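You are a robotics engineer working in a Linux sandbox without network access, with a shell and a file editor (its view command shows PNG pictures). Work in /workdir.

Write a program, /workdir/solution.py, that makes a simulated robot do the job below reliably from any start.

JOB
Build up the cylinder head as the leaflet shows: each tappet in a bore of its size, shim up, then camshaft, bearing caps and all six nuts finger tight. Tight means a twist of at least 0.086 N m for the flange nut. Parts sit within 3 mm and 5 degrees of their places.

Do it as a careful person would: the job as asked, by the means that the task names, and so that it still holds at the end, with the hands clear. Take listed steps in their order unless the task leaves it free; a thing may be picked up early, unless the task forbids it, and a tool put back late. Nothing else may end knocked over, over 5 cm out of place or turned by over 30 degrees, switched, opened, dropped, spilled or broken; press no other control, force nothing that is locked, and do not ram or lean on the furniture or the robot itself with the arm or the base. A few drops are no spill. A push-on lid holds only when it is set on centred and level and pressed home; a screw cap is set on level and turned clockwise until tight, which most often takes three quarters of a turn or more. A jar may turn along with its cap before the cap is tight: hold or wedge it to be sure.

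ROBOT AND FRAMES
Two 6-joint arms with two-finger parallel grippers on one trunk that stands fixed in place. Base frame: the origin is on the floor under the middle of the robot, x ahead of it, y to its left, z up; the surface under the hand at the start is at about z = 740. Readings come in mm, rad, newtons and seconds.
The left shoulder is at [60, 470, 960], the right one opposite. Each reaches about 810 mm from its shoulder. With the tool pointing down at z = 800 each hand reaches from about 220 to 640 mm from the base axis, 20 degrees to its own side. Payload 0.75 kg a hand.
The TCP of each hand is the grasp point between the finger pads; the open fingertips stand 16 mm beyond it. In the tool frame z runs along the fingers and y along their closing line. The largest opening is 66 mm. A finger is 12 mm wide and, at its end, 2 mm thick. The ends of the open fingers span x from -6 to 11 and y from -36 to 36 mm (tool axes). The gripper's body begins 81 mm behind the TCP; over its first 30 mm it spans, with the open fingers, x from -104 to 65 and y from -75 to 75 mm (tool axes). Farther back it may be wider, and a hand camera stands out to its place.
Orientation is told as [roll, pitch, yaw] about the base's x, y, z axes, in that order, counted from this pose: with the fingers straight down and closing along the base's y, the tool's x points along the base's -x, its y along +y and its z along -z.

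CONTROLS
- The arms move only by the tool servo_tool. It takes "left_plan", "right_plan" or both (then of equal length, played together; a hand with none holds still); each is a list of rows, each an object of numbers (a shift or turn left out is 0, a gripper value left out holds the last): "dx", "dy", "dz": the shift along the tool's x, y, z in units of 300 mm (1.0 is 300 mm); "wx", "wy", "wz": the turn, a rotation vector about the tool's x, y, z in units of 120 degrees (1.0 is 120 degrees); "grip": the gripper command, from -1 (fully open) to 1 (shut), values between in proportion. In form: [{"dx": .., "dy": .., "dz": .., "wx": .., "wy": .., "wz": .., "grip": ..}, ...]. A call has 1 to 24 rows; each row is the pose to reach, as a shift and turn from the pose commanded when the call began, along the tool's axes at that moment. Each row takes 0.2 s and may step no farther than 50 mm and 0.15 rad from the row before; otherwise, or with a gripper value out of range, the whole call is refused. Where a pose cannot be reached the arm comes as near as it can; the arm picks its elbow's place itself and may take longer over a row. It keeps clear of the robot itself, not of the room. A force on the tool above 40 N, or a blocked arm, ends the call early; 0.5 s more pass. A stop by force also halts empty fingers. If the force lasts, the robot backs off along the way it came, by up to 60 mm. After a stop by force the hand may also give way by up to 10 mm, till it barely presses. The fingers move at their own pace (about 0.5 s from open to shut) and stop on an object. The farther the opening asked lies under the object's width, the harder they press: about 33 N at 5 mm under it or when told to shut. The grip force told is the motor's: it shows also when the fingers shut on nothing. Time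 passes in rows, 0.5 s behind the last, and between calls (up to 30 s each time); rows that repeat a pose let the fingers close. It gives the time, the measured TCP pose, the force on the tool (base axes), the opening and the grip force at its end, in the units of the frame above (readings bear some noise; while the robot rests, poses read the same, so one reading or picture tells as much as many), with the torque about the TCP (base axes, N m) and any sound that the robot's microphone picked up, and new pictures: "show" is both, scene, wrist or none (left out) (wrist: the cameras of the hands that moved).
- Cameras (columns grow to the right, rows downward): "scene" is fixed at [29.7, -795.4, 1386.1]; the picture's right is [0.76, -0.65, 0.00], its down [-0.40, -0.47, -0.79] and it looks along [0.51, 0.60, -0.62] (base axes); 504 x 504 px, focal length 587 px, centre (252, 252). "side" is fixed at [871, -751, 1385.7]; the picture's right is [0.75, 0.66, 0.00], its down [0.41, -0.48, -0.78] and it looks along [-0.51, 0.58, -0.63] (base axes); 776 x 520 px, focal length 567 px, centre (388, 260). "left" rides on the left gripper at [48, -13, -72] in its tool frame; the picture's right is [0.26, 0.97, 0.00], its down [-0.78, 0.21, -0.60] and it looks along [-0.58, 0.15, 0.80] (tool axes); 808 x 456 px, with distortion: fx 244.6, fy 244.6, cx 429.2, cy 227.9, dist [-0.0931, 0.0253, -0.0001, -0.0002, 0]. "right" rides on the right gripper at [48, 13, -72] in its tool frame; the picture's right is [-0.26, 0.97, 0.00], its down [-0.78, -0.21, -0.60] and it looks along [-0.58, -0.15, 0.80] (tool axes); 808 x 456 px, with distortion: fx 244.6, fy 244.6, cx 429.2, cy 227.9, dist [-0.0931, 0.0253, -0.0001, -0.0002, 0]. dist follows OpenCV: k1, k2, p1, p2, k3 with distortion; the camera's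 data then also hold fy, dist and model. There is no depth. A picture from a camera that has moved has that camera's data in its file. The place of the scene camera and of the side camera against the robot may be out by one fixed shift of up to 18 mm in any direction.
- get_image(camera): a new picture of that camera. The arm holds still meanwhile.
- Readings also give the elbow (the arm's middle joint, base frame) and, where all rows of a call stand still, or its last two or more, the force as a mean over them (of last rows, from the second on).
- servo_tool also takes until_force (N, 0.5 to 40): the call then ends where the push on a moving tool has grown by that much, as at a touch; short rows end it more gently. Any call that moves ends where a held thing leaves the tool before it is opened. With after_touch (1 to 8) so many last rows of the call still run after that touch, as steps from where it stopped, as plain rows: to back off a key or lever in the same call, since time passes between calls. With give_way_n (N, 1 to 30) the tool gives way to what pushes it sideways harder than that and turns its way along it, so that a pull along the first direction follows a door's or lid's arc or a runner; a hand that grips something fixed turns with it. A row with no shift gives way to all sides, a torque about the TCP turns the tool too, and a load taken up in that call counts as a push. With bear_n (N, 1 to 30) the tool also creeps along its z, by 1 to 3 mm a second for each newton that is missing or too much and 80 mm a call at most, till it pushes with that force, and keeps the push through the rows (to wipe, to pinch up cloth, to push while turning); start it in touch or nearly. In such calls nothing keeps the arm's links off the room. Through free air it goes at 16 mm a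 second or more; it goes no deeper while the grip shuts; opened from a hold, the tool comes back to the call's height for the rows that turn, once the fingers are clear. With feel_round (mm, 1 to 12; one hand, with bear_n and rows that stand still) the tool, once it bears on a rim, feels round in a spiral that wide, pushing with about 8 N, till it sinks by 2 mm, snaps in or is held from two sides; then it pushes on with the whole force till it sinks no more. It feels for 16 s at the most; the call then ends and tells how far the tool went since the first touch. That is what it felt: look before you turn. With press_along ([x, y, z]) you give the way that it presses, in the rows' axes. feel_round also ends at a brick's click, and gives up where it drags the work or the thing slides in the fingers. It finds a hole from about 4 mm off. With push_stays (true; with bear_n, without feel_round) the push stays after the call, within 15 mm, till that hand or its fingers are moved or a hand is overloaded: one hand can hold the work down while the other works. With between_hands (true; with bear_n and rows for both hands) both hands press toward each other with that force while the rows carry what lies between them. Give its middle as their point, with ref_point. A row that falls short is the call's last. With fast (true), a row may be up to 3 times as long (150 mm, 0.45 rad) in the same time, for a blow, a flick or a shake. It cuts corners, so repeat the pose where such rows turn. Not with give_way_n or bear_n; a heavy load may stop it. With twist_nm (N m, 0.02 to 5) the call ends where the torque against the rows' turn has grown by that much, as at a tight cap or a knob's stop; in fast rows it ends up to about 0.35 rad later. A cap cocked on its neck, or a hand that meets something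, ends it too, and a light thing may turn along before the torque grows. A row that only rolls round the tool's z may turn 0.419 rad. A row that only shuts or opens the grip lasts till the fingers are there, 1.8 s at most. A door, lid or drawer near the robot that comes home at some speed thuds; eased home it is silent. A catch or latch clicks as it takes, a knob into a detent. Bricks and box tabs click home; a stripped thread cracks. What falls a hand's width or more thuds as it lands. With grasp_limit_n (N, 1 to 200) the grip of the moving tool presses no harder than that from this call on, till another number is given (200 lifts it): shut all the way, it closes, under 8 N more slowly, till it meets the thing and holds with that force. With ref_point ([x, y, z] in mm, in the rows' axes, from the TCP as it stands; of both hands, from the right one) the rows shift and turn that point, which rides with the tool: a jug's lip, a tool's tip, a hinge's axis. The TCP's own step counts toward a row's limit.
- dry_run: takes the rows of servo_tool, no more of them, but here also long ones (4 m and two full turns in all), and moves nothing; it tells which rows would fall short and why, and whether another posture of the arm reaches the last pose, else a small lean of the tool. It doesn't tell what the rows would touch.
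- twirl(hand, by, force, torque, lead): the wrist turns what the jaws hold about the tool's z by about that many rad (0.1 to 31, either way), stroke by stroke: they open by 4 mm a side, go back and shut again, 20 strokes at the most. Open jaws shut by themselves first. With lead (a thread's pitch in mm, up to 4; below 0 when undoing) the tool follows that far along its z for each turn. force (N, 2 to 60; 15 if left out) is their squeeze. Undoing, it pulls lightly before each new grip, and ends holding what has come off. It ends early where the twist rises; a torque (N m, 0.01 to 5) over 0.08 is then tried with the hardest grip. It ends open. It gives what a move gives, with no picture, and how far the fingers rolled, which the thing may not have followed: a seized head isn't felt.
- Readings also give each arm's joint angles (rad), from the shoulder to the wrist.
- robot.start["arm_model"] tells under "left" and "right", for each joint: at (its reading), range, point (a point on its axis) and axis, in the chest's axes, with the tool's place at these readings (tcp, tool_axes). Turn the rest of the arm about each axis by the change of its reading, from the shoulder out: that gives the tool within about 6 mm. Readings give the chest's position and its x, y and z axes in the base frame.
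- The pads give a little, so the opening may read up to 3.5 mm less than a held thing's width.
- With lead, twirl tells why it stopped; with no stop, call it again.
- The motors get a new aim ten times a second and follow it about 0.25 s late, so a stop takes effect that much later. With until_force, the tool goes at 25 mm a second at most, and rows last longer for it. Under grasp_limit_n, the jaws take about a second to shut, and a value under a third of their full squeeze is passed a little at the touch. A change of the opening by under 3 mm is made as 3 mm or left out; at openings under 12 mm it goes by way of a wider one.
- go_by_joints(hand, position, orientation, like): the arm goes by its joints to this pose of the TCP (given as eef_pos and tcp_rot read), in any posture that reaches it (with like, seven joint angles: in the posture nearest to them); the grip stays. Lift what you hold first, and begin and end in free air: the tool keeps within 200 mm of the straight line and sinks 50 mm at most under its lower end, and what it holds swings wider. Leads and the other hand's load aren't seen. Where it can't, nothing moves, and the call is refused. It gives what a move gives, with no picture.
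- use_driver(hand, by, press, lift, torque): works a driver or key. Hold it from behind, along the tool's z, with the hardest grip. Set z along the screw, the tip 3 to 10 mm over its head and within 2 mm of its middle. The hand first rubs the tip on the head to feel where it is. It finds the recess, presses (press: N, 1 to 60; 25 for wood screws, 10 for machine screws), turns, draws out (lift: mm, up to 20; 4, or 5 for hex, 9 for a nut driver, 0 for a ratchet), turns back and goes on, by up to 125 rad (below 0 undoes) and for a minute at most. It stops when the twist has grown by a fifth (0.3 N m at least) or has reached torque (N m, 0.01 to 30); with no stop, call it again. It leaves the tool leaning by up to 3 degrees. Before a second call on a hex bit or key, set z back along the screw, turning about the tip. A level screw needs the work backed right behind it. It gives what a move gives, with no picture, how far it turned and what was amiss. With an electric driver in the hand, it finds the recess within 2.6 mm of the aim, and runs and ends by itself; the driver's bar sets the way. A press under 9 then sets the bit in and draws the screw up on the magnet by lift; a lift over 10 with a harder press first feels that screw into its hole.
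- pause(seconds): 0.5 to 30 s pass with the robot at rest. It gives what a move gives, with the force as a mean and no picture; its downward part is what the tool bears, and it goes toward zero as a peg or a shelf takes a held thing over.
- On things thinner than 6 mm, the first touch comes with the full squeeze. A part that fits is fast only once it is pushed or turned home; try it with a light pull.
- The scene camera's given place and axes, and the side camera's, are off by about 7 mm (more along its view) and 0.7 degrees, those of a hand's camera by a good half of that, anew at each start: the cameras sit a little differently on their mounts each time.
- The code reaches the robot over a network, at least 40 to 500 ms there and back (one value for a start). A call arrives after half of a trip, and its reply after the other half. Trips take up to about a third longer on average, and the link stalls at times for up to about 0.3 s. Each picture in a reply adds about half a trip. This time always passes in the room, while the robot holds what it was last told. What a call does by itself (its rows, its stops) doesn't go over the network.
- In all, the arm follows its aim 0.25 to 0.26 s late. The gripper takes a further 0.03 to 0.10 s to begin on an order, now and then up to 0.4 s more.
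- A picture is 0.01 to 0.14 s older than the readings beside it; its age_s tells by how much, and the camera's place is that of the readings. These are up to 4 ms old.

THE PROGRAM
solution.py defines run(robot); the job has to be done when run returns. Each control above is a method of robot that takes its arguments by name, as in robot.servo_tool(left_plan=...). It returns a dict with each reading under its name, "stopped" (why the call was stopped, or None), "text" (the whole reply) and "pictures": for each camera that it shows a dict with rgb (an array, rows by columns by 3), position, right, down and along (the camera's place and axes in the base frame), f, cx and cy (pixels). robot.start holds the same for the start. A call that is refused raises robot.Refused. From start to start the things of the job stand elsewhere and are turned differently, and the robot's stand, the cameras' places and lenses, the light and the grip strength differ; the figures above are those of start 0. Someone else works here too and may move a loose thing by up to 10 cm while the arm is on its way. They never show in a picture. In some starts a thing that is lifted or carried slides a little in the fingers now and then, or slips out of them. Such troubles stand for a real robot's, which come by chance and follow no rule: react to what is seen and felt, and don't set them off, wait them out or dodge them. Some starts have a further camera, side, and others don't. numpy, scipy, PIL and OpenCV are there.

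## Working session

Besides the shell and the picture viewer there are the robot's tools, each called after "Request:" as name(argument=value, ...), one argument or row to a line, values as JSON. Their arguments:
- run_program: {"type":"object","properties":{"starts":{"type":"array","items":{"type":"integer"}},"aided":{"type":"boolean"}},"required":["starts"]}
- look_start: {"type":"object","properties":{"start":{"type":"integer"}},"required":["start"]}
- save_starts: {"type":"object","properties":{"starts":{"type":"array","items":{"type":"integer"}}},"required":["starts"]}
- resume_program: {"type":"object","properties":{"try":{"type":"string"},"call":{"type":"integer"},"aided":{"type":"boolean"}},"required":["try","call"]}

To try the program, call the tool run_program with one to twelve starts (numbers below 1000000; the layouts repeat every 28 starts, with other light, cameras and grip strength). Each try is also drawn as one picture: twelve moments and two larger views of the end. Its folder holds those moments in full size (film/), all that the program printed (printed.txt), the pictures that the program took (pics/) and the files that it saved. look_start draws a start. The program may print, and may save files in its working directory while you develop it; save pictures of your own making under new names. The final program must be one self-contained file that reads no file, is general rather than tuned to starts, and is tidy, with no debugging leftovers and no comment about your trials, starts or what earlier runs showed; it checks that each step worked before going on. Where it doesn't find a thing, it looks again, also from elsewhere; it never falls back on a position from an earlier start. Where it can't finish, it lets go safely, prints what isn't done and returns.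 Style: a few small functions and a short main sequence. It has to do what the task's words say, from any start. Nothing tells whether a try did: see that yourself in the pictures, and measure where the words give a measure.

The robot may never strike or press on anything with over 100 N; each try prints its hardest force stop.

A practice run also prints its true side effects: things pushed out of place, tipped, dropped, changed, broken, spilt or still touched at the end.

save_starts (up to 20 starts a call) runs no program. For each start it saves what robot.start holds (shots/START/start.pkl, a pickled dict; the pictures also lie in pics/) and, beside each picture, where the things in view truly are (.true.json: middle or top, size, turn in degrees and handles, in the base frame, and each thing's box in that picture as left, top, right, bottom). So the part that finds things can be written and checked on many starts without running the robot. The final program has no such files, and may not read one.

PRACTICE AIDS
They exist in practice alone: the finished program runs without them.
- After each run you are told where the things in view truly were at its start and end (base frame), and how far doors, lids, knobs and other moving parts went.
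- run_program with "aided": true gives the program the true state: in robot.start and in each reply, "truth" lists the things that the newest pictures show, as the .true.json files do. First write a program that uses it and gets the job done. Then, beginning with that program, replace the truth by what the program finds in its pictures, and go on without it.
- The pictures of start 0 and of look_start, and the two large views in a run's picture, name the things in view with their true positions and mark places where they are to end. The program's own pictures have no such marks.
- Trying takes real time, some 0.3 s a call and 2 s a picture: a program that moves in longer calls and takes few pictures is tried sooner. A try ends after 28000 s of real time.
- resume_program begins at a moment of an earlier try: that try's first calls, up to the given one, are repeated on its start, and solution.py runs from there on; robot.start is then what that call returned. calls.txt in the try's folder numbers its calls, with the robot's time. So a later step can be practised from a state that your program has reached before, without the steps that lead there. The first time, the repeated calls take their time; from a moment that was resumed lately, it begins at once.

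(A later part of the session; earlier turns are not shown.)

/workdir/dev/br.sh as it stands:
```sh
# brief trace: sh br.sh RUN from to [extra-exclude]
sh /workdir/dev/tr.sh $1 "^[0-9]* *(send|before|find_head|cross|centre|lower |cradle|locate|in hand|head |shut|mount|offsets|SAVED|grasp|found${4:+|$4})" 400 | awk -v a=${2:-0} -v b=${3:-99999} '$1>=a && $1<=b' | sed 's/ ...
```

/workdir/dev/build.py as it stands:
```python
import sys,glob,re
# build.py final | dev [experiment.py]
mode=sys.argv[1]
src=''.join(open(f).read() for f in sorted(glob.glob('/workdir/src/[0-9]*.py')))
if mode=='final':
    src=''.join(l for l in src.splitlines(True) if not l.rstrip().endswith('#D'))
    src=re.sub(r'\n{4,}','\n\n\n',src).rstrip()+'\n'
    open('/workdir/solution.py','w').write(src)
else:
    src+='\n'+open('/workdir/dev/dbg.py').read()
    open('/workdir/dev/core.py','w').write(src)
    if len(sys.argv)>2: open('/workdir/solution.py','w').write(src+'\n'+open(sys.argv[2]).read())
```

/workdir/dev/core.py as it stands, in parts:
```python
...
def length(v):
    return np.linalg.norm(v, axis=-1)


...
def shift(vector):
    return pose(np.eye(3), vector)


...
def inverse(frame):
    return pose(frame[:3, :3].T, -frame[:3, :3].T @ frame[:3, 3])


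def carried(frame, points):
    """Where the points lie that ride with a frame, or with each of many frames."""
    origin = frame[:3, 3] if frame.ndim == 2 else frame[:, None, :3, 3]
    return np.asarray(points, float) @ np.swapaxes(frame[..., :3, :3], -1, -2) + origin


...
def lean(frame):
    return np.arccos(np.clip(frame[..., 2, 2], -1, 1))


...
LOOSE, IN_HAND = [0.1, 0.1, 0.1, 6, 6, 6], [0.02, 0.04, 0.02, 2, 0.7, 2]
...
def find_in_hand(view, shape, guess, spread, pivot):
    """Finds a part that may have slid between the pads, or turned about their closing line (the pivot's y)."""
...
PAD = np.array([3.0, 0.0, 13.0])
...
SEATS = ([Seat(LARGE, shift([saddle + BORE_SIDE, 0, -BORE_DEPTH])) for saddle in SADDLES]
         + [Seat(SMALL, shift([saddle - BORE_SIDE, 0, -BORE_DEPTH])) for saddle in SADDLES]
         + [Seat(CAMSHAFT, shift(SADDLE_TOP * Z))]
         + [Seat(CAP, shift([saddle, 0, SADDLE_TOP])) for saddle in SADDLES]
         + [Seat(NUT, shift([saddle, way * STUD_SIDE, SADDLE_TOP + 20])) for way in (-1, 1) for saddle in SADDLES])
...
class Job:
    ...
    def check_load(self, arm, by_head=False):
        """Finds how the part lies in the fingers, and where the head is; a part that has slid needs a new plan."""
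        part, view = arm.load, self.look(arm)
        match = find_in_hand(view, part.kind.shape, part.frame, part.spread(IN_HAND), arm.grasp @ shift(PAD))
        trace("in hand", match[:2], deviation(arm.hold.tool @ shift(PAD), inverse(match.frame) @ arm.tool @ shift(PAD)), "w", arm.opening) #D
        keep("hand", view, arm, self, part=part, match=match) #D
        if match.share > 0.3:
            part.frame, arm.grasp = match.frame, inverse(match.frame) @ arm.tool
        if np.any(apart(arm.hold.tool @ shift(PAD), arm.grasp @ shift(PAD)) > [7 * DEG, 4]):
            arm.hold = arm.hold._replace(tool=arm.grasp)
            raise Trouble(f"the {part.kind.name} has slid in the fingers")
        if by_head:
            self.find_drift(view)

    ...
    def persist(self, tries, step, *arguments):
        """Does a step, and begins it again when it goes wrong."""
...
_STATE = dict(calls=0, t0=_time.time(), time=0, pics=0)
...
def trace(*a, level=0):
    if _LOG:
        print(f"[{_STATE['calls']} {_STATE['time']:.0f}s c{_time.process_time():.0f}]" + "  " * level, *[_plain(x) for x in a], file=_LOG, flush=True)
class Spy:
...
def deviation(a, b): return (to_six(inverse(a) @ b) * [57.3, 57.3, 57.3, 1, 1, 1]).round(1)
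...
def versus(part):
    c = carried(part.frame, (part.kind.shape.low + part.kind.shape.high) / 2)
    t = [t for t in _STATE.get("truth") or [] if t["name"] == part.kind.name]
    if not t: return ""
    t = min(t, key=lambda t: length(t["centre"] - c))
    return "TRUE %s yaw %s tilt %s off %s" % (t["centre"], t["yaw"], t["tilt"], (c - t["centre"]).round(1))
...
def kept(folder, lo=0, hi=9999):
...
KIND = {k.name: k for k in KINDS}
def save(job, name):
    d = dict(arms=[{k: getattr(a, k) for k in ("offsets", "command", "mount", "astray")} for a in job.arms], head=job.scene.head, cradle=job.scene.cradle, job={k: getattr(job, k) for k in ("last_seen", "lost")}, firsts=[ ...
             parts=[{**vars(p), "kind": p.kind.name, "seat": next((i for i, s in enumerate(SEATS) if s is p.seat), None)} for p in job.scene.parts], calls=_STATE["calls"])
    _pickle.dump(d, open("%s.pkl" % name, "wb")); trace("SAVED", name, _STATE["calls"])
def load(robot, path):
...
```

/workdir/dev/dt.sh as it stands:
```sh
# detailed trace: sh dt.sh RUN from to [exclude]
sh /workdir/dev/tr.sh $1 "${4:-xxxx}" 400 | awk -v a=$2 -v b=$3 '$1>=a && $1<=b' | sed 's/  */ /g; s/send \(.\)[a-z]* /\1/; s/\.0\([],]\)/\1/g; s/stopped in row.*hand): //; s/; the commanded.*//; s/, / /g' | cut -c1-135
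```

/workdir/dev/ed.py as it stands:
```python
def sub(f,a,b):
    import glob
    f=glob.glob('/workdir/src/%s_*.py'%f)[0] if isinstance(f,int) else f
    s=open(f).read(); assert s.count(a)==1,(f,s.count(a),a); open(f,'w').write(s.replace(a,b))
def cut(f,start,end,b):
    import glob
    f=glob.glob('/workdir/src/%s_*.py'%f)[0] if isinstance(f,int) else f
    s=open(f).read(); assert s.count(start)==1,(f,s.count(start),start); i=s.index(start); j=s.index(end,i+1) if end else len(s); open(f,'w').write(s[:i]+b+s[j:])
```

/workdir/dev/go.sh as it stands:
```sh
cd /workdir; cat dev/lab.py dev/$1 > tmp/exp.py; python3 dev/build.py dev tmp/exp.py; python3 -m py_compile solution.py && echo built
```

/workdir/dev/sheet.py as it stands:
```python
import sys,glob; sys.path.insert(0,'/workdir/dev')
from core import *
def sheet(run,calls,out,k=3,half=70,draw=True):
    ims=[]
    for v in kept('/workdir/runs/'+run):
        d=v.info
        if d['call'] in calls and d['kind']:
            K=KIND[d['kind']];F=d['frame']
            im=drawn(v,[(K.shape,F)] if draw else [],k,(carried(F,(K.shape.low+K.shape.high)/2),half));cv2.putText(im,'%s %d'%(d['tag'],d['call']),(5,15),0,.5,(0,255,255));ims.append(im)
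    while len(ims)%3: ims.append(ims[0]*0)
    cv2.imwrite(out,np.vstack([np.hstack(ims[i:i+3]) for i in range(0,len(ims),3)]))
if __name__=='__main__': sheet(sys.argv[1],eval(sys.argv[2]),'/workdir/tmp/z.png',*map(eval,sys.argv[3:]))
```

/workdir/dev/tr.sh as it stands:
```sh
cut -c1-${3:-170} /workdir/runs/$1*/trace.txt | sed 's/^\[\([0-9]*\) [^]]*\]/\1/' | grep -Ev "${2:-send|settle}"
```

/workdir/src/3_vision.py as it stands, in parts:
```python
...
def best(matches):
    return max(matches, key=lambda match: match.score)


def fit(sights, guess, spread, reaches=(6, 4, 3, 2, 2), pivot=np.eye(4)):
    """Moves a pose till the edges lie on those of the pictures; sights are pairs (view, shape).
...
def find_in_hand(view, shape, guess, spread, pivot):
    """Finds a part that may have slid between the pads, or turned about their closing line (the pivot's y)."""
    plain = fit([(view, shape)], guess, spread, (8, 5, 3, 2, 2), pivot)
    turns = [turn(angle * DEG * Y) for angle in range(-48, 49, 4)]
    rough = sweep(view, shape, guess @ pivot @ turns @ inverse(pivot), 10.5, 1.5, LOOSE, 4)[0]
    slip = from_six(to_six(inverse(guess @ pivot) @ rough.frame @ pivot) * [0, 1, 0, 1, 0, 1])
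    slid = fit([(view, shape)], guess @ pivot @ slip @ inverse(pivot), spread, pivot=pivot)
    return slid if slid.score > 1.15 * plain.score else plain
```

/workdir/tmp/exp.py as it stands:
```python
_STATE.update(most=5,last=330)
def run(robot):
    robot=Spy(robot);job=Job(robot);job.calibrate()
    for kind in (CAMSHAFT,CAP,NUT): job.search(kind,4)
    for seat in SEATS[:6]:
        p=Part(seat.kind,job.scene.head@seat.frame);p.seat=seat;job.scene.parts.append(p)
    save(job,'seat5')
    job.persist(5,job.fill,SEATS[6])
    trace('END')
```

```bash
cd /workdir && sh dev/dt.sh 024_start1 176 222 "send|lower |centre" ; echo; sh dev/dt.sh 024_start1 295 349 "send"
```

```text
176 head (124 0.77) [0 -0.2 -0 0.6 0.1 0]
176 inspect (68 0.94) [-0.4 0 -0.1 0.1 -0.1 -1.6] TRUE [400 8 811] yaw 18.0 tilt 0 off [-3.7 2.3 -3.1]
176 SAVED seat2 176
176 PLAN small tappet [456.2 202.1 740.4] left 2.18 tilt -5
177 cross left 900 [452.2 201 818.3]
182 locate (64 0.89) [0 -0 0 3.4 -1.7 2.3]
185 locate (63 0.81) [0 0 -0 0.1 0 -0.7]
192 locate (72 0.88) [-0 0.1 -0 0.1 -0 0.1]
192 grasp error [-0.7 0.6 -0.1 0 -0.2 -0.8] TRUE [457 200 757] yaw -100.0 tilt 0 off [-4.7 2.8 -1.4]
193 shut 26.7 28
195 in hand (48 0.66) [-0.2 2.5 -0 -0.5 0.1 1.7] w 26.7
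195 STOP relay [363.3 17.9 811.4] lean 0.0 hand 5.0
195 cross left 920 [363.6 22.9 867.3]
200 in hand (48 0.67) [-0.5 6.9 -0.1 -1 0.4 2.9] w 26.7
200 head (91 0.82) [0 -0.2 -0.1 0.5 0.2 -0]
202 in hand (50 0.69) [-0.9 8.5 -0.1 -0.6 0.4 2.5] w 26.7
202 TROUBLE the small tappet has slid in the fingers
203 PLAN small tappet [363.2 20.2 816] right 1.09 tilt -5
203 STOP relay [363.3 17.9 811.4] lean 0.0 hand 13.51
203 cross left 920 [357.1 19.3 865.9]
208 in hand (40 0.56) [-0.2 1.4 -0 0.1 0 0.1] w 26.7
208 head (231 0.83) [0.1 -0.1 0 0.2 -0.1 -0.1]
210 in hand (38 0.53) [-0.3 2.5 -0.1 0.6 0 -0.4] w 26.7
210 head (199 0.83) [0.1 -0.1 0.1 0.5 -0.5 0.1]
219 in hand (55 0.76) [-0.2 1.9 -0 1.1 -0.4 -1.5] w 26.7
219 head (195 0.81) [0 -0.1 0.1 0.5 -0.6 -0]
219 lowered [0.5 0.9 -0.1 -0.7 0.6 0.5]
221 PLAN small tappet [364.1 17.5 811.9] right 1.1 tilt -5
222 cross left 920 [330 430 1030]

295 PLAN small tappet [362.2 17.7 811.6] right 1.1 tilt -5
296 cross left 780 [330 430 1030]
297 cross right 780 [362.2 13.6 889.4]
299 locate (62 0.86) [0 -0 0 1.7 -1.2 -1.1]
302 locate (54 0.75) [0 0 0 -0.7 0.1 0.2]
302 centre [-0.7 1.2 -8.5]
303 centre [1.2 1.3 -3.9]
304 centre [0.7 -0.1 -1.3]
305 lower [-0.1 1 0.2] push 0.17 0
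306 locate (63 0.8) [0 0.1 0 -0.3 0.1 0.3]
306 grasp error [-0.1 0.7 0.3 -0.7 0.2 -0.2] TRUE [366 16 827] yaw -16.0 tilt 0 off [-4.8 0.9 -2.5]
307 shut 26.7 28
309 in hand (40 0.56) [0.1 4.2 0 -1.3 -0.5 3.3] w 26.7
309 STOP seat [396.8 -134.1 804.1] lean 0.0 hand 5.0
309 cross right 920 [396.4 -140.1 865.6]
313 in hand (46 0.64) [0.3 7.2 0.1 -0.3 -0.5 2.2] w 26.7
313 TROUBLE the small tappet has slid in the fingers
314 PLAN small tappet [395.5 -136.4 835.2] right 1.02 tilt -5
314 STOP seat [396.8 -134.1 804.1] lean 0.0 hand 12.16
314 cross right 920 [396.4 -139.9 866.4]
318 in hand (44 0.61) [0 1.5 0 0.3 0 -0.3] w 26.7
318 head (149 0.86) [0.2 0.2 0.1 -0.4 0.5 -0.1]
320 in hand (46 0.64) [0.1 2.2 0 0.5 0 -0.3] w 26.7
320 head (143 0.86) [0.2 0.3 0 -0.1 0.4 -0.1]
320 centre [0.7 0.8 -3.5]
321 in hand (49 0.68) [0.1 2.6 0 0.5 0 -0.4] w 26.7
321 head (146 0.87) [0.2 0.3 0 -0 0.6 0.1]
321 centre [0.6 1 -3.3]
322 centre [-1.1 -0.2 0.1]
323 centre [0.9 1.1 1.6]
324 lower [-0.1 -0.4 8.1] push 1.4 0
325 lower [0.5 0.1 7.4] push 2.7 0
326 lower [0.7 -0.1 6.9] push 4.22 0
327 lower [0.8 -0.5 6.5] push 4.22 1
328 lower [0.9 -0.5 6.3] push 4.44 2
329 lower [0.9 -0.7 6.1] push 4.64 3
330 lower [0.9 -0.8 6.1] push 4.95 4
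331 lower [0.9 -0.8 6.1] push 5.35 5
332 lower [1.3 -1.1 5.6] push 5.26 6
333 lower [1.2 -1.1 5.6] push 5.66 7
334 lower [1.2 1.1 6.8] push 7.25 8
335 lower [1.3 1.1 6.8] push 7.65 9
336 lower [1.3 1 6.7] push 7.98 10
337 lower [1.3 0.9 6.6] push 8.29 11
338 lower [0.9 0.6 6.5] push 8.62 12
339 lower [0.8 -0.9 6.1] push 8.61 13
340 lower [1 -1.7 5.5] push 8.42 14
341 lower [1.1 -1.7 5.4] push 8.73 15
342 lower [0.9 -1.4 5.7] push 9.4 16
343 lower [1.1 -1.3 5.6] push 9.74 17
344 lower [1.1 -1.3 5.6] push 10.05 18
345 lower [1.3 -1.2 5.5] push 10.36 19
346 lower [1 -1.5 4.6] push 9.88 20
347 in hand (51 0.71) [0.5 1.7 0.1 1.4 0.2 -0.3] w 26.4
347 head (127 0.78) [0.2 0.2 -0 -0.1 0.2 0.1]
347 lowered [2.2 0.2 -1.8 2 0.5 4.5]
347 TROUBLE the small tappet would not go down
348 PLAN small tappet [397.1 -136.2 808.8] right 1.02 tilt -5
348 STOP seat [396.8 -134.1 804.1] lean 0.0 hand 12.16
348 cross right 920 [396.8 -138.9 866.8]
```

```bash
cd /workdir && python3 dev/build.py dev && dev/py sheet.py 024_start1 "(306,309,313,318,321,347)" 3 80 && ls runs/024_start1 | head -30
```

```text
Traceback (most recent call last):
  File "/workdir/dev/sheet.py", line 12, in <module>
    if __name__=='__main__': sheet(sys.argv[1],eval(sys.argv[2]),'/workdir/tmp/z.png',*map(eval,sys.argv[3:]))
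                             ~~~~~^^^^^^^^^^^^^^^^^^^^^^^^^^^^^^^^^^^^^^^^^^^^^^^^^^^^^^^^^^^^^^^^^^^^^^^^^^^^
  File "/workdir/dev/sheet.py", line 11, in sheet
    cv2.imwrite(out,np.vstack([np.hstack(ims[i:i+3]) for i in range(0,len(ims),3)]))
                    ~~~~~~~~~^^^^^^^^^^^^^^^^^^^^^^^^^^^^^^^^^^^^^^^^^^^^^^^^^^^^^^
ValueError: need at least one array to concatenate
```

View /workdir/tmp/z.png

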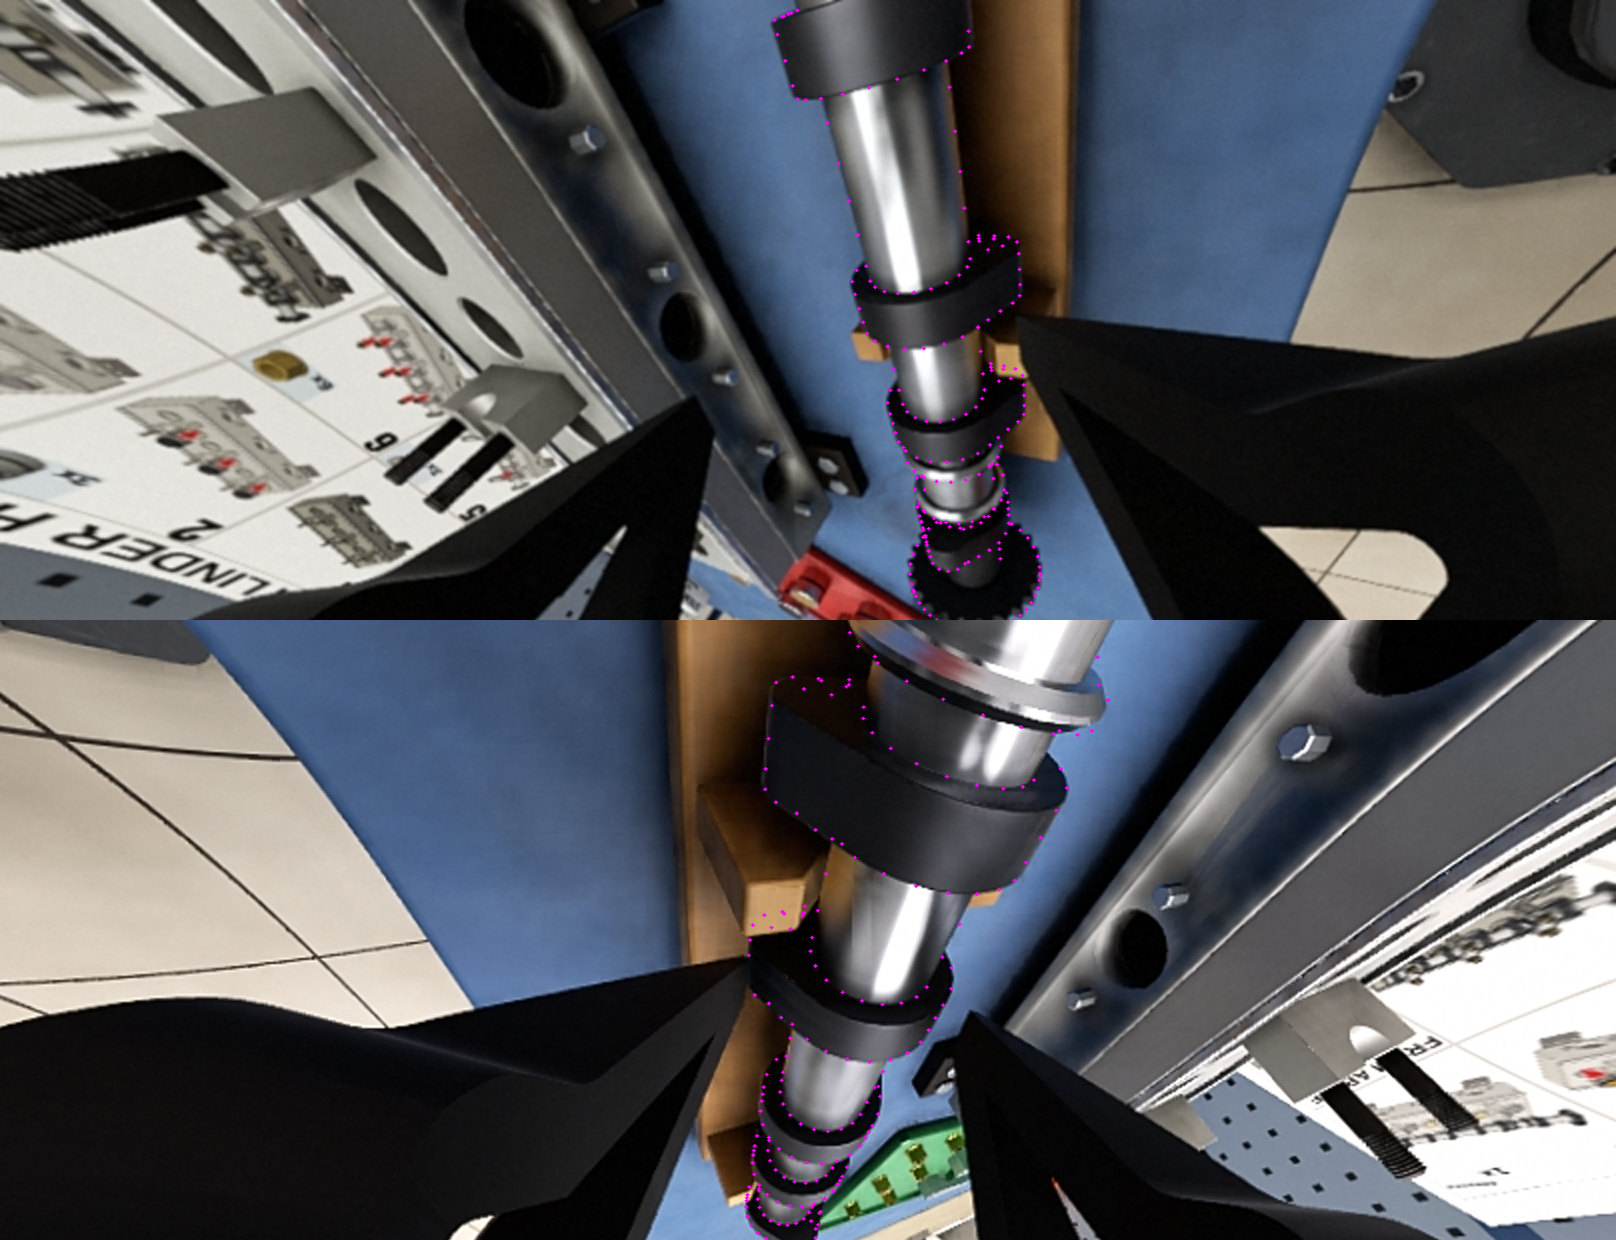

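```bash
cd /workdir && ls -la runs/024_start1 | head -30; ls runs/024_start1/pics | wc -l;  ls runs/024_start1/pics | sed -n '1,10p;200,210p'; ls -la runs/026_start1 | head -20
```

```text
total 1536
drwxr-xr-x  2 agent agent    4096 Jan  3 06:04 .
drwxr-xr-x 52 agent agent    4096 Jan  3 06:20 ..
-rw-r--r--  1 agent agent   14225 Jan  1  1970 calls.txt
-rw-r--r--  1 agent agent 1304449 Jan  1  1970 film.png
-rw-r--r--  1 agent agent    4653 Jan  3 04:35 found.pkl
-rw-r--r--  1 agent agent      18 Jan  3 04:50 printed.txt
-rw-r--r--  1 agent agent    4812 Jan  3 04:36 seat0.pkl
-rw-r--r--  1 agent agent    4971 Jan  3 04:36 seat1.pkl
-rw-r--r--  1 agent agent    5130 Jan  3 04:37 seat2.pkl
-rw-r--r--  1 agent agent    5289 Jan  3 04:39 seat3.pkl
-rw-r--r--  1 agent agent    5449 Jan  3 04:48 seat4.pkl
-rw-r--r--  1 agent agent    5608 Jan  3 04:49 seat5.pkl
-rw-r--r--  1 agent agent   76975 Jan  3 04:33 solution.py
-rw-r--r--  1 agent agent  100500 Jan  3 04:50 trace.txt
0
total 14204
drwxr-xr-x  4 agent agent     4096 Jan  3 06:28 .
drwxr-xr-x 52 agent agent     4096 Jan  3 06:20 ..
-rw-r--r--  1 agent agent     3358 Jan  1  1970 calls.txt
drwxr-xr-x  2 agent agent     4096 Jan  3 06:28 film
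-rw-r--r--  1 agent agent  1309912 Jan  1  1970 film.png
drwxr-xr-x  2 agent agent     4096 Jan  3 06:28 pics
-rw-r--r--  1 agent agent        0 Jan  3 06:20 printed.txt
-rw-r--r--  1 agent agent     4623 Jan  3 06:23 seat5.pkl
-rw-r--r--  1 agent agent    80368 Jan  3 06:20 solution.py
-rw-r--r--  1 agent agent    21955 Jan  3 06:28 trace.txt
-rw-r--r--  1 agent agent 12034144 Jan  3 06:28 views00.pkl
-rw-r--r--  1 agent agent  1059117 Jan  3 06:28 views01.pklls: cannot access 'runs/024_start1/pics': No such file or directory
ls: cannot access 'runs/024_start1/pics': No such file or directory
```

```bash
cd /workdir && cat dev/y1.py; grep -n SAVED runs/024_start1/trace.txt runs/024_start21/trace.txt | cut -c1-120; sh dev/br.sh 024_start21 | sed -n '8,70p'
```

```text
def run(robot):
    robot=Spy(robot);arms=Arm(robot,'left'),Arm(robot,'right')
    job=Job(arms,calibrate(arms))
    try:
        for kind in KINDS: job.search(kind)
        save(job,'found')
        for i,seat in enumerate(SEATS[:LAST]):
            part=job.fill(seat);save(job,'seat%d'%i)
            if seat.kind is NUT: trace('height',job.tighten(part,seat));save(job,'tight%d'%i)
    except (Trouble,SystemExit) as t: trace('END',t)
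LAST=11
_STATE.update(most=8,last=800)
runs/024_start1/trace.txt:104:[71 150s c45] SAVED found 71
runs/024_start1/trace.txt:167:[105 194s c49] SAVED seat0 105
runs/024_start1/trace.txt:229:[140 241s c52] SAVED seat1 140
runs/024_start1/trace.txt:294:[176 287s c55] SAVED seat2 176
runs/024_start1/trace.txt:430:[255 428s c86] SAVED seat3 255
runs/024_start1/trace.txt:925:[521 851s c226] SAVED seat4 521
runs/024_start1/trace.txt:1083:[608 976s c248] SAVED seat5 608
runs/024_start21/trace.txt:73:[47 95s c21] SAVED found 47
runs/024_start21/trace.txt:132:[79 148s c27] SAVED seat0 79
runs/024_start21/trace.txt:194:[114 202s c29] SAVED seat1 114
runs/024_start21/trace.txt:264:[154 265s c32] SAVED seat2 154
runs/024_start21/trace.txt:372:[217 377s c43] SAVED seat3 217
114 inspect (72, 1.0) [-0.2 1.1 24.9 -0.4 -0.5 -0.8] T[600, 66, 811] 0
114 PLAN large tappet [573.7 410.3 742.7] left 1.23 tilt -20
133 STOP seat [604.4 161 805.2] lean 0.0 hand 20.0
151 lowered [-0.3 0.4 -0.1 -0.4 0 -0.1]
154 inspect (66, 0.92) [-0.7 0.1 24.8 -0.1 -0.5 -0.5] T[600, 158, 811] 0
154 PLAN small tappet [629.6 333.1 740.5] left 3.39 tilt 35
170 STOP relay [571.3 -3.1 812.5] lean 0.0 hand 35.0
183 lowered [0.1 -0.3 -0 -0.4 -0.1 0.6]
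185 PLAN small tappet [571.8 -2.6 813.8] right 1.71 tilt -35
200 TROUBLE the small tappet has slid in the fingers
201 PLAN small tappet [569.7 -4.8 839.1] right 1.7 tilt 35
201 STOP seat [604.2 -75.2 805.2] lean 0.0 hand 34.57
214 lowered [-1.3 -0.7 -0.1 -0.4 -0.4 -0.2]
217 inspect (72, 1.0) [0.2 -2.2 144.1 -0.2 0.6 -0.3] T[600, -78, 811] 0
217 PLAN small tappet [692 326.1 740.2] left 4.1 tilt 35
231 STOP seat [604.6 17.1 810.5] lean 7.0 hand 36.2
246 lowered [0.5 -1.2 0.4 0.6 0.2 0.5]
249 inspect (82, 1.0) [-12.6 0.4 0 -0.2 -0.3 10.1] T[598, 14, 821] 15
249 PLAN small tappet [604.6 16.6 807.2] right 2.65 tilt 45
269 TROUBLE the fingers missed the small tappet
270 PLAN small tappet [606.2 16.9 808.5] right 2.71 tilt 45
271 !! stopped the force on the tool passed its limit at 54 N (the readings are from after the stop)
271 TROUBLE the force on the tool passed its limit at 54 N (the readings are from after the stop)
274 PLAN small tappet [606.2 16.9 808.5] right 2.71 tilt 45
279 TROUBLE the small tappet has turned
280 PLAN small tappet [607.3 17.9 809.7] right 3.79 tilt 45
309 LOST small tappet [607.7 18.8 810.5] T[596, 14, 821] 33
309 TROUBLE the small tappet is not where it was
323 PLAN small tappet [698.6 396.5 740.4] left 4.09 tilt 35
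335 STOP seat [604.6 17.1 810.5] lean 7.0 hand 36.2
341 TROUBLE the small tappet has slid in the fingers
342 PLAN small tappet [607.3 14.1 838.6] right 2.59 tilt 45
342 STOP seat [605 17.4 810.6] lean 14.0 hand 42.95
365 lowered [0.2 -4.5 0.3 -0.1 4.1 16.4]
365 TROUBLE the small tappet would not go down
366 PLAN small tappet [606.6 17.5 827.6] right 2.69 tilt 45
366 STOP seat [605 17.4 810.6] lean 14.0 hand 42.95
384 lowered [0.3 -2.8 -0 -0.2 4.4 16.1]
384 TROUBLE the small tappet would not go down
385 PLAN small tappet [606.2 18 827.4] right 2.71 tilt 45
385 STOP seat [605 17.4 810.6] lean 14.0 hand 42.95
405 lowered [0.5 -2 0.9 -0.5 4.5 16.2]
405 TROUBLE the small tappet would not go down
406 PLAN small tappet [606.8 18.3 827.6] right 2.72 tilt 45
406 STOP seat [605 17.4 810.6] lean 14.0 hand 42.95
427 lowered [0.6 -2.5 0.7 0.4 4.5 16.2]
427 TROUBLE the small tappet would not go down
428 PLAN small tappet [607.1 17.6 827.3] right 2.72 tilt 45
428 STOP seat [605 17.4 810.6] lean 14.0 hand 42.95
446 lowered [0.6 -1.8 -0.1 -0.5 4.1 16.2]
446 TROUBLE the small tappet would not go down
447 PLAN small tappet [606.4 17.8 827.6] right 2.72 tilt 45
447 STOP seat [605 17.4 810.6] lean 14.0 hand 42.95
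467 lowered [0.2 -1.5 0.4 -0.1 4.4 16.3]
467 TROUBLE the small tappet would not go down
468 PLAN small tappet [606.8 17.8 827.5] right 2.72 tilt 45
468 STOP seat [605 17.4 810.6] lean 14.0 hand 42.95
480 TROUBLE the small tappet has slid in the fingers
```

```bash
cd /workdir && cat > dev/res.sh <<'E'
# sh res.sh FOLDER STATE first last most calls [extra.py]
cat > /workdir/dev/y4.py <<F
_STATE.update(most=$5,last=$6)
def run(robot):
    robot=Spy(robot);job=load(robot,'/workdir/runs/$1/$2.pkl')
    try:
        for i in range($3,$4):
            job.persist(15,job.fill,SEATS[i]);save(job,'seat%d'%i)
    except (Trouble,SystemExit) as t: trace('END',t)
F
[ -n "$7" ] && cat /workdir/dev/$7 >> /workdir/dev/y4.py
sh /workdir/dev/go.sh y4.py; grep "SAVED $2 " /workdir/runs/$1/trace.txt
E
cat > tmp/e.py <<'E'
from ed import *
sub(7,'"w", arm.opening) #D','"w", arm.opening, "lean", np.degrees(lean(match.frame)), versus(part)) #D')
E
dev/py ../tmp/e.py; sh dev/res.sh 024_start1 seat3 4 5 2 360
```

```text
built
[255 428s c86] SAVED seat3 255
```

Request:
resume_program(
  try="024_start1",
  call=255,
  aided=true,
)

```text
start 1: the program ran to its end; ended at 579 s after 83 calls; force stops 0; side effects: none; picture: runs/027_start1/film.png
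truly, at the start (base frame, mm): large tappet middle [408.0, 280.0, 757.0], turned -100.0 degrees; small tappet middle [396.0, 211.0, 757.0], turned -100.0 degrees; large tappet middle [335.0, 222.0, 757.0], turned -100.0 degrees; small tappet middle [469.0, 269.0, 757.0], turned -100.0 degrees; large tappet middle [347.0, 291.0, 757.0], turned -100.0 degrees; small tappet middle [457.0, 200.0, 757.0], turned -100.0 degrees; camshaft middle [543.0, -148.0, 763.0], turned -94.0 degrees; bearing cap middle [450.0, -435.0, 754.0], turned -118.0 degrees; bearing cap middle [422.0, -486.0, 754.0], turned -118.0 degrees; bearing cap middle [395.0, -537.0, 754.0], turned -118.0 degrees; flange nut middle [380.0, -397.0, 750.0], turned -118.0 degrees; flange nut middle [340.0, -375.0, 750.0], turned -118.0 degrees; flange nut middle [353.0, -448.0, 750.0], turned -118.0 degrees; flange nut middle [312.0, -426.0, 750.0], turned -118.0 degrees; flange nut middle [325.0, -499.0, 750.0], turned -118.0 degrees; flange nut middle [285.0, -478.0, 750.0], turned -118.0 degrees
truly, at the end (base frame, mm): large tappet middle [400.0, -84.0, 811.0], turned 120.0 degrees; small tappet middle [400.0, -136.0, 811.0], turned 61.0 degrees; large tappet middle [400.0, -176.0, 811.0], turned -35.0 degrees; small tappet middle [469.0, 269.0, 757.0], turned -100.0 degrees; large tappet middle [400.0, 8.0, 811.0], turned 18.0 degrees; small tappet middle [400.0, -228.0, 811.0], turned -146.0 degrees; camshaft middle [543.0, -148.0, 763.0], turned -94.0 degrees; bearing cap middle [450.0, -435.0, 754.0], turned -118.0 degrees; bearing cap middle [422.0, -486.0, 754.0], turned -118.0 degrees; bearing cap middle [395.0, -537.0, 754.0], turned -118.0 degrees; flange nut middle [380.0, -397.0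, 750.0], turned -118.0 degrees; flange nut middle [340.0, -375.0, 750.0], turned -118.0 degrees; flange nut middle [353.0, -448.0, 750.0], turned -118.0 degrees; flange nut middle [312.0, -426.0, 750.0], turned -118.0 degrees; flange nut middle [325.0, -499.0, 750.0], turned -118.0 degrees; flange nut middle [285.0, -478.0, 750.0], turned -118.0 degrees
```

```bash
cd /workdir; sh dev/tr.sh 027 "send|centre|lower |cross|head " 200 | sed 's/yaw [^ ]* //'
```

```text
255 PLAN small tappet [394.5 212.9 740.3] left 2.17 tilt -5
260 locate (69, 0.96) [0 -0 -0 -2.9 1.3 2.5]
263 locate (62, 0.85) [-0 0 0 0.1 -0.4 -0.8]
269 locate (69, 0.85) [-0 0.1 0 -0.2 -0.1 -0.1]
269 grasp error [-0.1 0.2 -0.3 -0.7 -0.4 0.2] TRUE [396.0, 211.0, 757.0] tilt 0 off [-4.5  2.8 -1.6]
270 shut 26.4 28
272 in hand (51, 0.71) [0 2.5 -0 -0.2 0.2 1] w 26.4 lean 3.0 TRUE [398.0, 211.0, 792.0] tilt 0 off [-4.6  2.7 -2.3]
272 STOP put relay [363.3 17.9 811.4] lean 0.0 hand 5.0
276 in hand (48, 0.67) [-0.4 6.7 -0.1 -0.8 0.3 0.4] w 26.4 lean 4.31 TRUE [367.0, 16.0, 848.0] tilt 3 off [-3.3  2.2  1.4]
278 in hand (54, 0.75) [-0.4 8.8 -0.1 -0.5 0.3 0.1] w 26.4 lean 2.43 TRUE [366.0, 17.0, 832.0] tilt 7 off [-3.3  1.7  0.4]
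278 TROUBLE the small tappet has slid in the fingers
279 PLAN small tappet [362.9 19.8 818.6] right 1.09 tilt -5
279 STOP put relay [363.3 17.9 811.4] lean 0.0 hand 13.85
284 in hand (40, 0.56) [-0.1 1.4 -0 0.3 -0 -0.4] w 26.4 lean 1.36 TRUE [368.0, 15.0, 850.0] tilt 9 off [-4.2  3.  -0.2]
286 in hand (36, 0.51) [-0.2 3.3 -0 0.3 0.1 0.1] w 26.4 lean 1.95 TRUE [368.0, 15.0, 834.0] tilt 11 off [-4.3  3.3 -0.7]
295 in hand (35, 0.49) [-0.2 4.5 -0 -0 0.1 0.7] w 26.4 lean 2.1 TRUE [368.0, 15.0, 829.0] tilt 9 off [-4.1  3.1  0.1]
295 lowered [0.4 -1.9 -0.1 0.1 0.2 4.8]
297 PLAN small tappet [363.5 18.2 816.2] right 1.1 tilt -5
303 locate (59, 0.82) [0 0 0 2 0.7 -5]
306 locate (56, 0.78) [0 0 0 0 0.1 -0.2]
313 locate (57, 0.77) [0 0.1 0 -0.1 -0 0.1]
313 grasp error [0 0 0.2 0.4 0.1 -0.2] TRUE [369.0, 15.0, 827.0] tilt 0 off [-4.8  1.2 -2.4]
314 shut 26.7 28
316 in hand (64, 0.82) [-0.2 -1.1 -0 -0.6 0.1 0.2] w 26.7 lean 1.15 TRUE [369.0, 15.0, 862.0] tilt 0 off [-4.8  0.7 -3.1]
316 STOP put seat [396.8 -134.1 804.1] lean 0.0 hand 5.0
320 in hand (66, 0.85) [-0.4 -1.2 -0 -0.6 0.1 0.2] w 26.7 lean 0.34 TRUE [399.0, -135.0, 852.0] tilt 1 off [-3.8  1.5 -2.5]
322 in hand (66, 0.85) [-0.3 -1.2 -0 -0.6 0.1 0.2] w 26.7 lean 0.29 TRUE [401.0, -137.0, 835.0] tilt 1 off [-3.8  2.  -2.6]
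323 in hand (67, 0.86) [-0.4 -1.2 -0 -0.6 0.1 0.2] w 26.7 lean 0.18 TRUE [401.0, -137.0, 835.0] tilt 1 off [-3.8  2.1 -2.5]
335 in hand (66, 0.86) [-0.4 -1.1 -0 -0.6 0.1 0.3] w 26.7 lean 0.38 TRUE [400.0, -136.0, 819.0] tilt 2 off [-3.3  1.7 -2.2]
335 lowered [0.4 -0.1 0.1 -0.1 0.1 -0.4]
338 inspect (63, 0.88) [0.1 -0.1 0 0.2 0.2 -1] TRUE [400.0, -136.0, 811.0] tilt 0 off [-3.4  2.1 -2.4]
338 SAVED seat4 338
```

```bash
cd /workdir && dev/py sheet.py 027_start1 "(272,276,278,286,295,316)" 4 65
```

```text
(no output)
```

View /workdir/tmp/z.png

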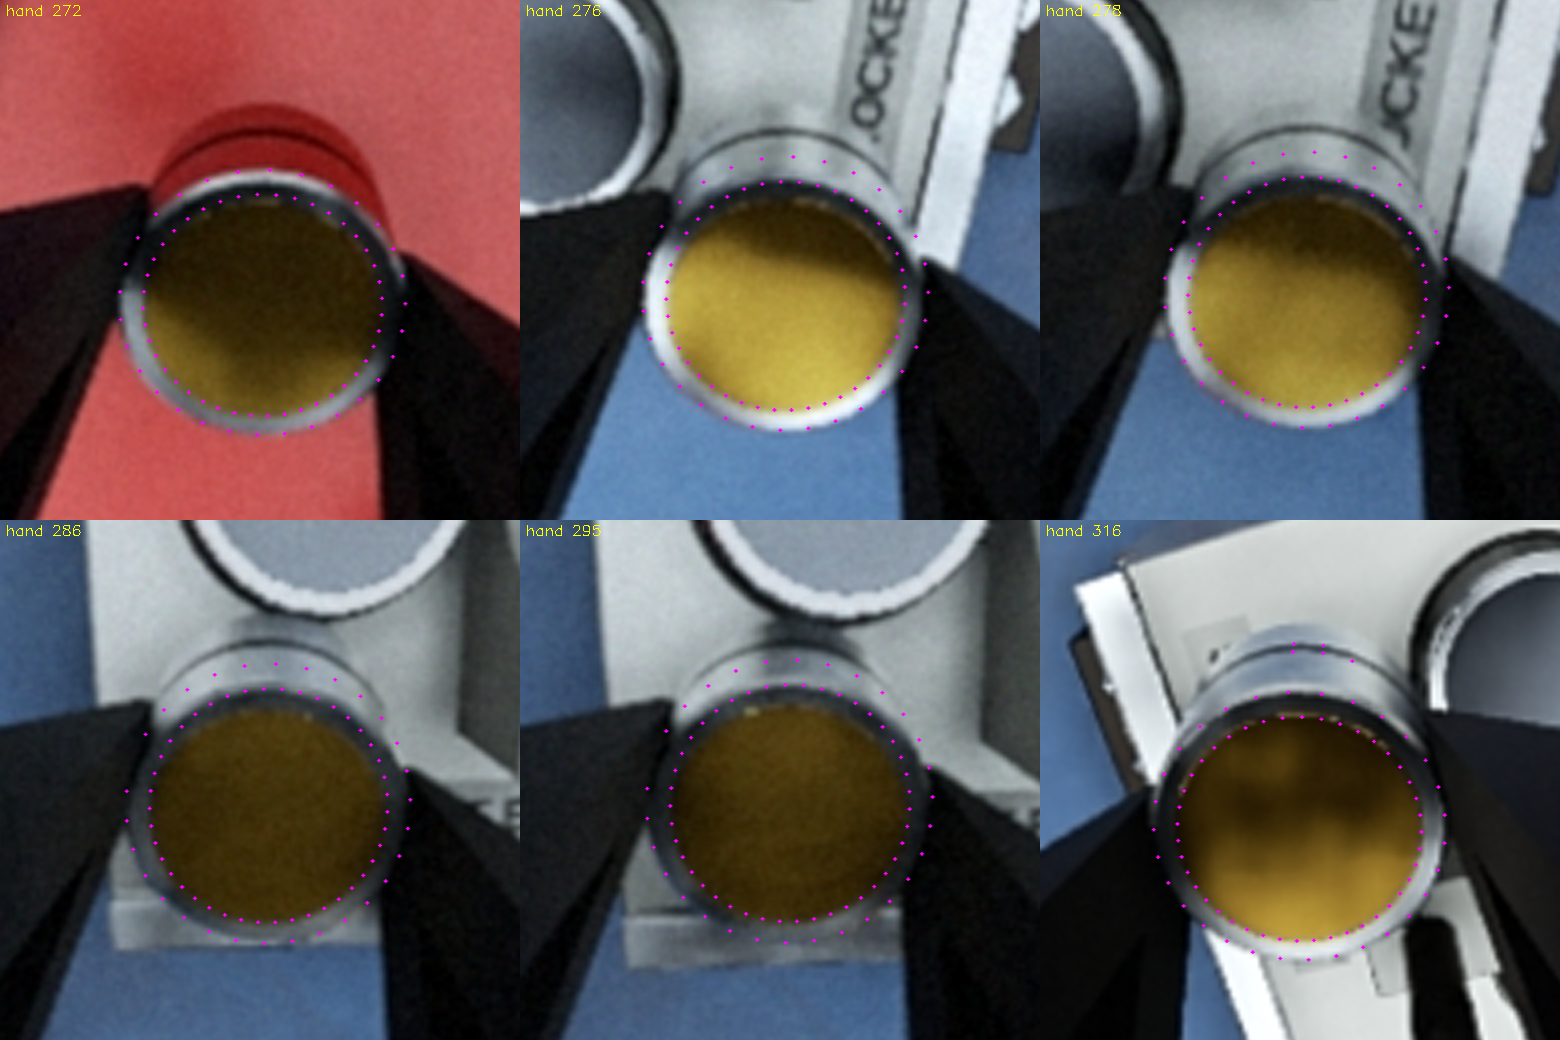

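```bash
cd /workdir && du -sh runs/* | awk '$1~/[0-9][0-9]M|G/' ; ls runs/*/views* | cut -d/ -f2 | uniq -c; du -sh tmp shots; ls -d tmp/*/
```

```text
15M	runs/004_start0
28M	runs/005_start0
21M	runs/006_start0
27M	runs/008_start13
26M	runs/008_start17
30M	runs/008_start19
27M	runs/008_start2
26M	runs/008_start4
26M	runs/008_start7
15M	runs/009_start17
17M	runs/009_start19
15M	runs/009_start7
11M	runs/021_start24
38M	runs/024_start4
41M	runs/026_start1
30M	runs/026_start21
26M	runs/026_start23
25M	runs/026_start25
73M	runs/026_start4
25M	runs/026_start9
23M	runs/027_start1
      1 009_start17
      1 009_start19
      1 009_start7
      1 012_start0
      1 012_start24
      1 012_start27
      1 013_start24
      1 015_start24
      1 016_start24
      1 021_start24
      1 024_start4
      1 025_start1
      2 026_start1
      1 026_start21
      1 026_start23
      1 026_start25
      2 026_start4
      1 026_start9
      2 027_start1
37M	tmp
169M	shots
tmp/src_024/
```

```bash
mkdir -p /tmp/store && cd /workdir && cat > dev/st.sh <<'E'
cd /workdir/runs; for d in $1*; do ls $d/views*.pkl >/dev/null 2>&1 && mkdir -p /tmp/store/$d && cp -u $d/*.pkl $d/trace.txt /tmp/store/$d/; done; du -sh /tmp/store
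E
sh dev/st.sh 0 2>&1 | tail -1; sed -i "s#kept('/workdir/runs/'+run)#kept('/tmp/store/'+run,min(calls),max(calls))#" dev/sheet.py
cat > dev/h1.py <<'E'
from core import *
import sys,core
def seqs(run,kinds):
    cur=[]
    for v in kept('/tmp/store/'+run):
        d=v.info
        if d.get('tag')=='hand' and d['kind'] in kinds: cur.append(v)
        elif cur: yield cur;cur=[]
    if cur: yield cur
def truth_of(d,F):
    K=KIND[d['kind']];c=carried(F,K.shape.middle)
    t=[t for t in d['truth'] or [] if t['name']==K.name]
    return min(t,key=lambda t:length(t['centre']-c)) if t else None
if __name__=='__main__':
  kinds=[k for k in KIND if sys.argv[1] in k]
  for run in sys.argv[2:]:
    for seq in seqs(run,kinds):
        g0=g=inverse(seq[0].info['guess'])@seq[0].info['tool'];o=[]
        for v in seq:
            d=v.info;K=KIND[d['kind']]
            m=find_in_hand(v,K.shape,d['tool']@inverse(g),IN_HAND,g@shift(PAD))
            if m.share>.3: g=inverse(m.frame)@d['tool']
            dv=deviation(g0@shift(PAD),g@shift(PAD));t=truth_of(d,m.frame)
            o.append('%.2f r%.1f x%.1f z%.1f L%.0f/%s'%(m.share,dv[1],dv[3],dv[5],np.degrees(lean(m.frame)),t and t['tilt']))
        print(run[:3],seq[0].info['call'],d['kind'][:5],' | '.join(o[:6]))
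E
dev/py h1.py tappet 012_start0 012_start24 012_start27 021_start24 024_start4 027_start1
```

```text
211M	/tmp/store
021 73 large 1.00 r0.9 x-0.3 z0.6 L2/1 | 1.00 r1.2 x-0.2 z0.5 L1/1 | 1.00 r1.3 x-0.2 z0.6 L1/1
021 107 large 0.96 r0.3 x0.3 z-0.4 L0/0 | 0.86 r0.7 x0.3 z-0.4 L0/1 | 0.81 r0.7 x0.3 z-0.4 L0/1
024 67 large 0.97 r-0.2 x-0.0 z0.1 L1/1 | 0.95 r0.1 x-0.0 z0.1 L0/0 | 0.95 r-0.1 x0.0 z-0.0 L1/1 | 0.96 r-0.1 x0.0 z-0.1 L1/1 | 0.96 r0.0 x-0.0 z-0.0 L1/1
024 100 large 0.79 r-0.7 x-0.1 z0.2 L1/0 | 0.75 r-1.0 x-0.1 z0.3 L0/1 | 0.76 r-0.8 x-0.2 z0.4 L1/2 | 0.76 r-0.5 x-0.1 z0.3 L1/2 | 0.75 r-0.7 x-0.1 z0.2 L1/2
024 133 large 0.75 r-0.4 x-0.1 z0.3 L0/0 | 0.83 r-0.2 x0.0 z0.3 L0/0 | 0.83 r-0.2 x-0.0 z0.3 L1/1 | 0.83 r-0.0 x0.0 z0.2 L1/1 | 0.82 r0.1 x0.1 z0.2 L1/1
024 187 small 0.88 r-0.6 x-0.1 z0.2 L1/0 | 0.91 r0.1 x-0.1 z0.1 L1/1 | 0.88 r0.2 x-0.1 z0.1 L1/1 | 0.94 r-0.4 x-0.1 z0.2 L1/1
024 218 small 0.85 r0.0 x0.2 z0.6 L1/0 | 0.91 r-0.0 x0.1 z0.7 L0/0 | 0.96 r0.1 x0.1 z0.7 L0/0 | 0.96 r0.1 x0.1 z0.8 L0/1 | 0.96 r0.0 x0.0 z0.8 L0/0
024 258 small 0.69 r2.8 x-0.3 z0.6 L3/0 | 0.58 r7.4 x-0.8 z1.6 L5/2 | 0.74 r-1.0 x-0.1 z0.2 L8/7 | 0.85 r-0.3 x-0.2 z0.4 L0/1 | 0.85 r-0.3 x-0.1 z0.3 L0/1 | 0.86 r-1.6 x-0.2 z0.5 L0/0
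024 305 small 0.83 r-1.3 x-0.3 z0.6 L1/0 | 0.83 r-1.2 x-0.0 z-0.6 L0/1 | 0.82 r-1.3 x-0.1 z-0.6 L0/1 | 0.83 r-1.1 x-0.1 z-0.5 L1/1 | 0.83 r-1.2 x-0.1 z-0.5 L1/1
024 339 small 0.86 r-0.7 x-0.1 z0.1 L1/0 | 0.90 r-0.3 x-0.0 z-0.0 L0/1 | 0.92 r-0.2 x-0.1 z0.0 L0/1 | 0.92 r-0.2 x-0.1 z0.0 L0/1 | 0.92 r-0.2 x-0.1 z0.2 L1/1
027 272 small 0.71 r2.7 x-0.9 z1.2 L3/0 | 0.67 r7.0 x-1.5 z0.6 L4/3 | 0.75 r9.1 x-1.2 z0.3 L2/7 | 0.56 r10.5 x-0.9 z-0.1 L1/9 | 0.51 r12.4 x-0.9 z0.4 L2/11 | 0.49 r13.6 x-1.1 z1.0 L2/9
027 316 small 0.82 r-1.1 x-0.2 z0.0 L1/0 | 0.85 r-1.1 x-0.2 z-0.0 L0/1 | 0.85 r-1.1 x-0.2 z0.0 L0/1 | 0.86 r-1.2 x-0.2 z0.0 L0/1 | 0.86 r-1.0 x-0.3 z0.1 L0/2
```

```bash
cd /workdir && cat > tmp/e.py <<'E'
from ed import *
sub(3,'''    plain = fit([(view, shape)], guess, spread, (8, 5, 3, 2, 2), pivot)
''','''    plain = best(fit([(view, shape)], guess, spread, reaches, pivot) for reaches in ((2, 2, 2), (4, 3, 2, 2), (8, 5, 3, 2)))
''')
E
dev/py ../tmp/e.py; python3 dev/build.py dev; dev/py h1.py "small" 024_start4 027_start1;  dev/py sheet.py 024_start4 "(258,262,305,100,133,187)" 4 65
```

```text
024 187 small 0.90 r-0.4 x-0.1 z0.2 L1/0 | 0.90 r0.1 x-0.1 z0.1 L1/1 | 0.88 r0.2 x-0.1 z0.1 L1/1 | 0.93 r-0.4 x-0.1 z0.2 L1/1
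024 218 small 0.85 r0.1 x0.2 z0.6 L0/0 | 0.91 r-0.0 x0.1 z0.7 L0/0 | 0.97 r0.1 x0.1 z0.7 L0/0 | 0.96 r0.0 x0.0 z0.8 L0/1 | 0.97 r0.0 x0.0 z0.8 L0/0
024 258 small 0.77 r-1.2 x-0.1 z0.2 L1/0 | 0.82 r-0.8 x-0.1 z0.2 L3/2 | 0.74 r-1.0 x-0.1 z0.2 L8/7 | 0.85 r-0.3 x-0.1 z0.4 L1/1 | 0.85 r-0.3 x-0.1 z0.3 L0/1 | 0.87 r-1.6 x-0.2 z0.5 L0/0
024 305 small 0.83 r-1.4 x-0.4 z0.6 L1/0 | 0.83 r-1.2 x-0.0 z-0.6 L0/1 | 0.82 r-1.2 x-0.1 z-0.6 L1/1 | 0.83 r-1.2 x-0.1 z-0.5 L1/1 | 0.83 r-1.2 x-0.1 z-0.5 L1/1
024 339 small 0.86 r-0.8 x-0.1 z0.0 L1/0 | 0.90 r-0.3 x-0.0 z-0.0 L0/1 | 0.92 r-0.2 x-0.1 z0.0 L0/1 | 0.92 r-0.2 x-0.1 z0.0 L0/1 | 0.92 r-0.2 x-0.1 z0.2 L1/1
027 272 small 0.84 r-1.6 x-0.4 z0.4 L1/0 | 0.85 r-2.1 x-0.1 z-1.3 L5/3 | 0.87 r-2.1 x-0.1 z-1.5 L9/7 | 0.73 r-1.9 x0.1 z-1.9 L11/9 | 0.73 r-2.2 x0.0 z-1.7 L13/11 | 0.71 r0.4 x-0.1 z-1.7 L11/9
027 316 small 0.82 r-1.1 x-0.2 z0.0 L1/0 | 0.85 r-1.1 x-0.2 z0.0 L0/1 | 0.86 r-1.1 x-0.2 z0.0 L0/1 | 0.86 r-1.2 x-0.2 z0.0 L0/1 | 0.86 r-1.0 x-0.3 z0.1 L0/2
```

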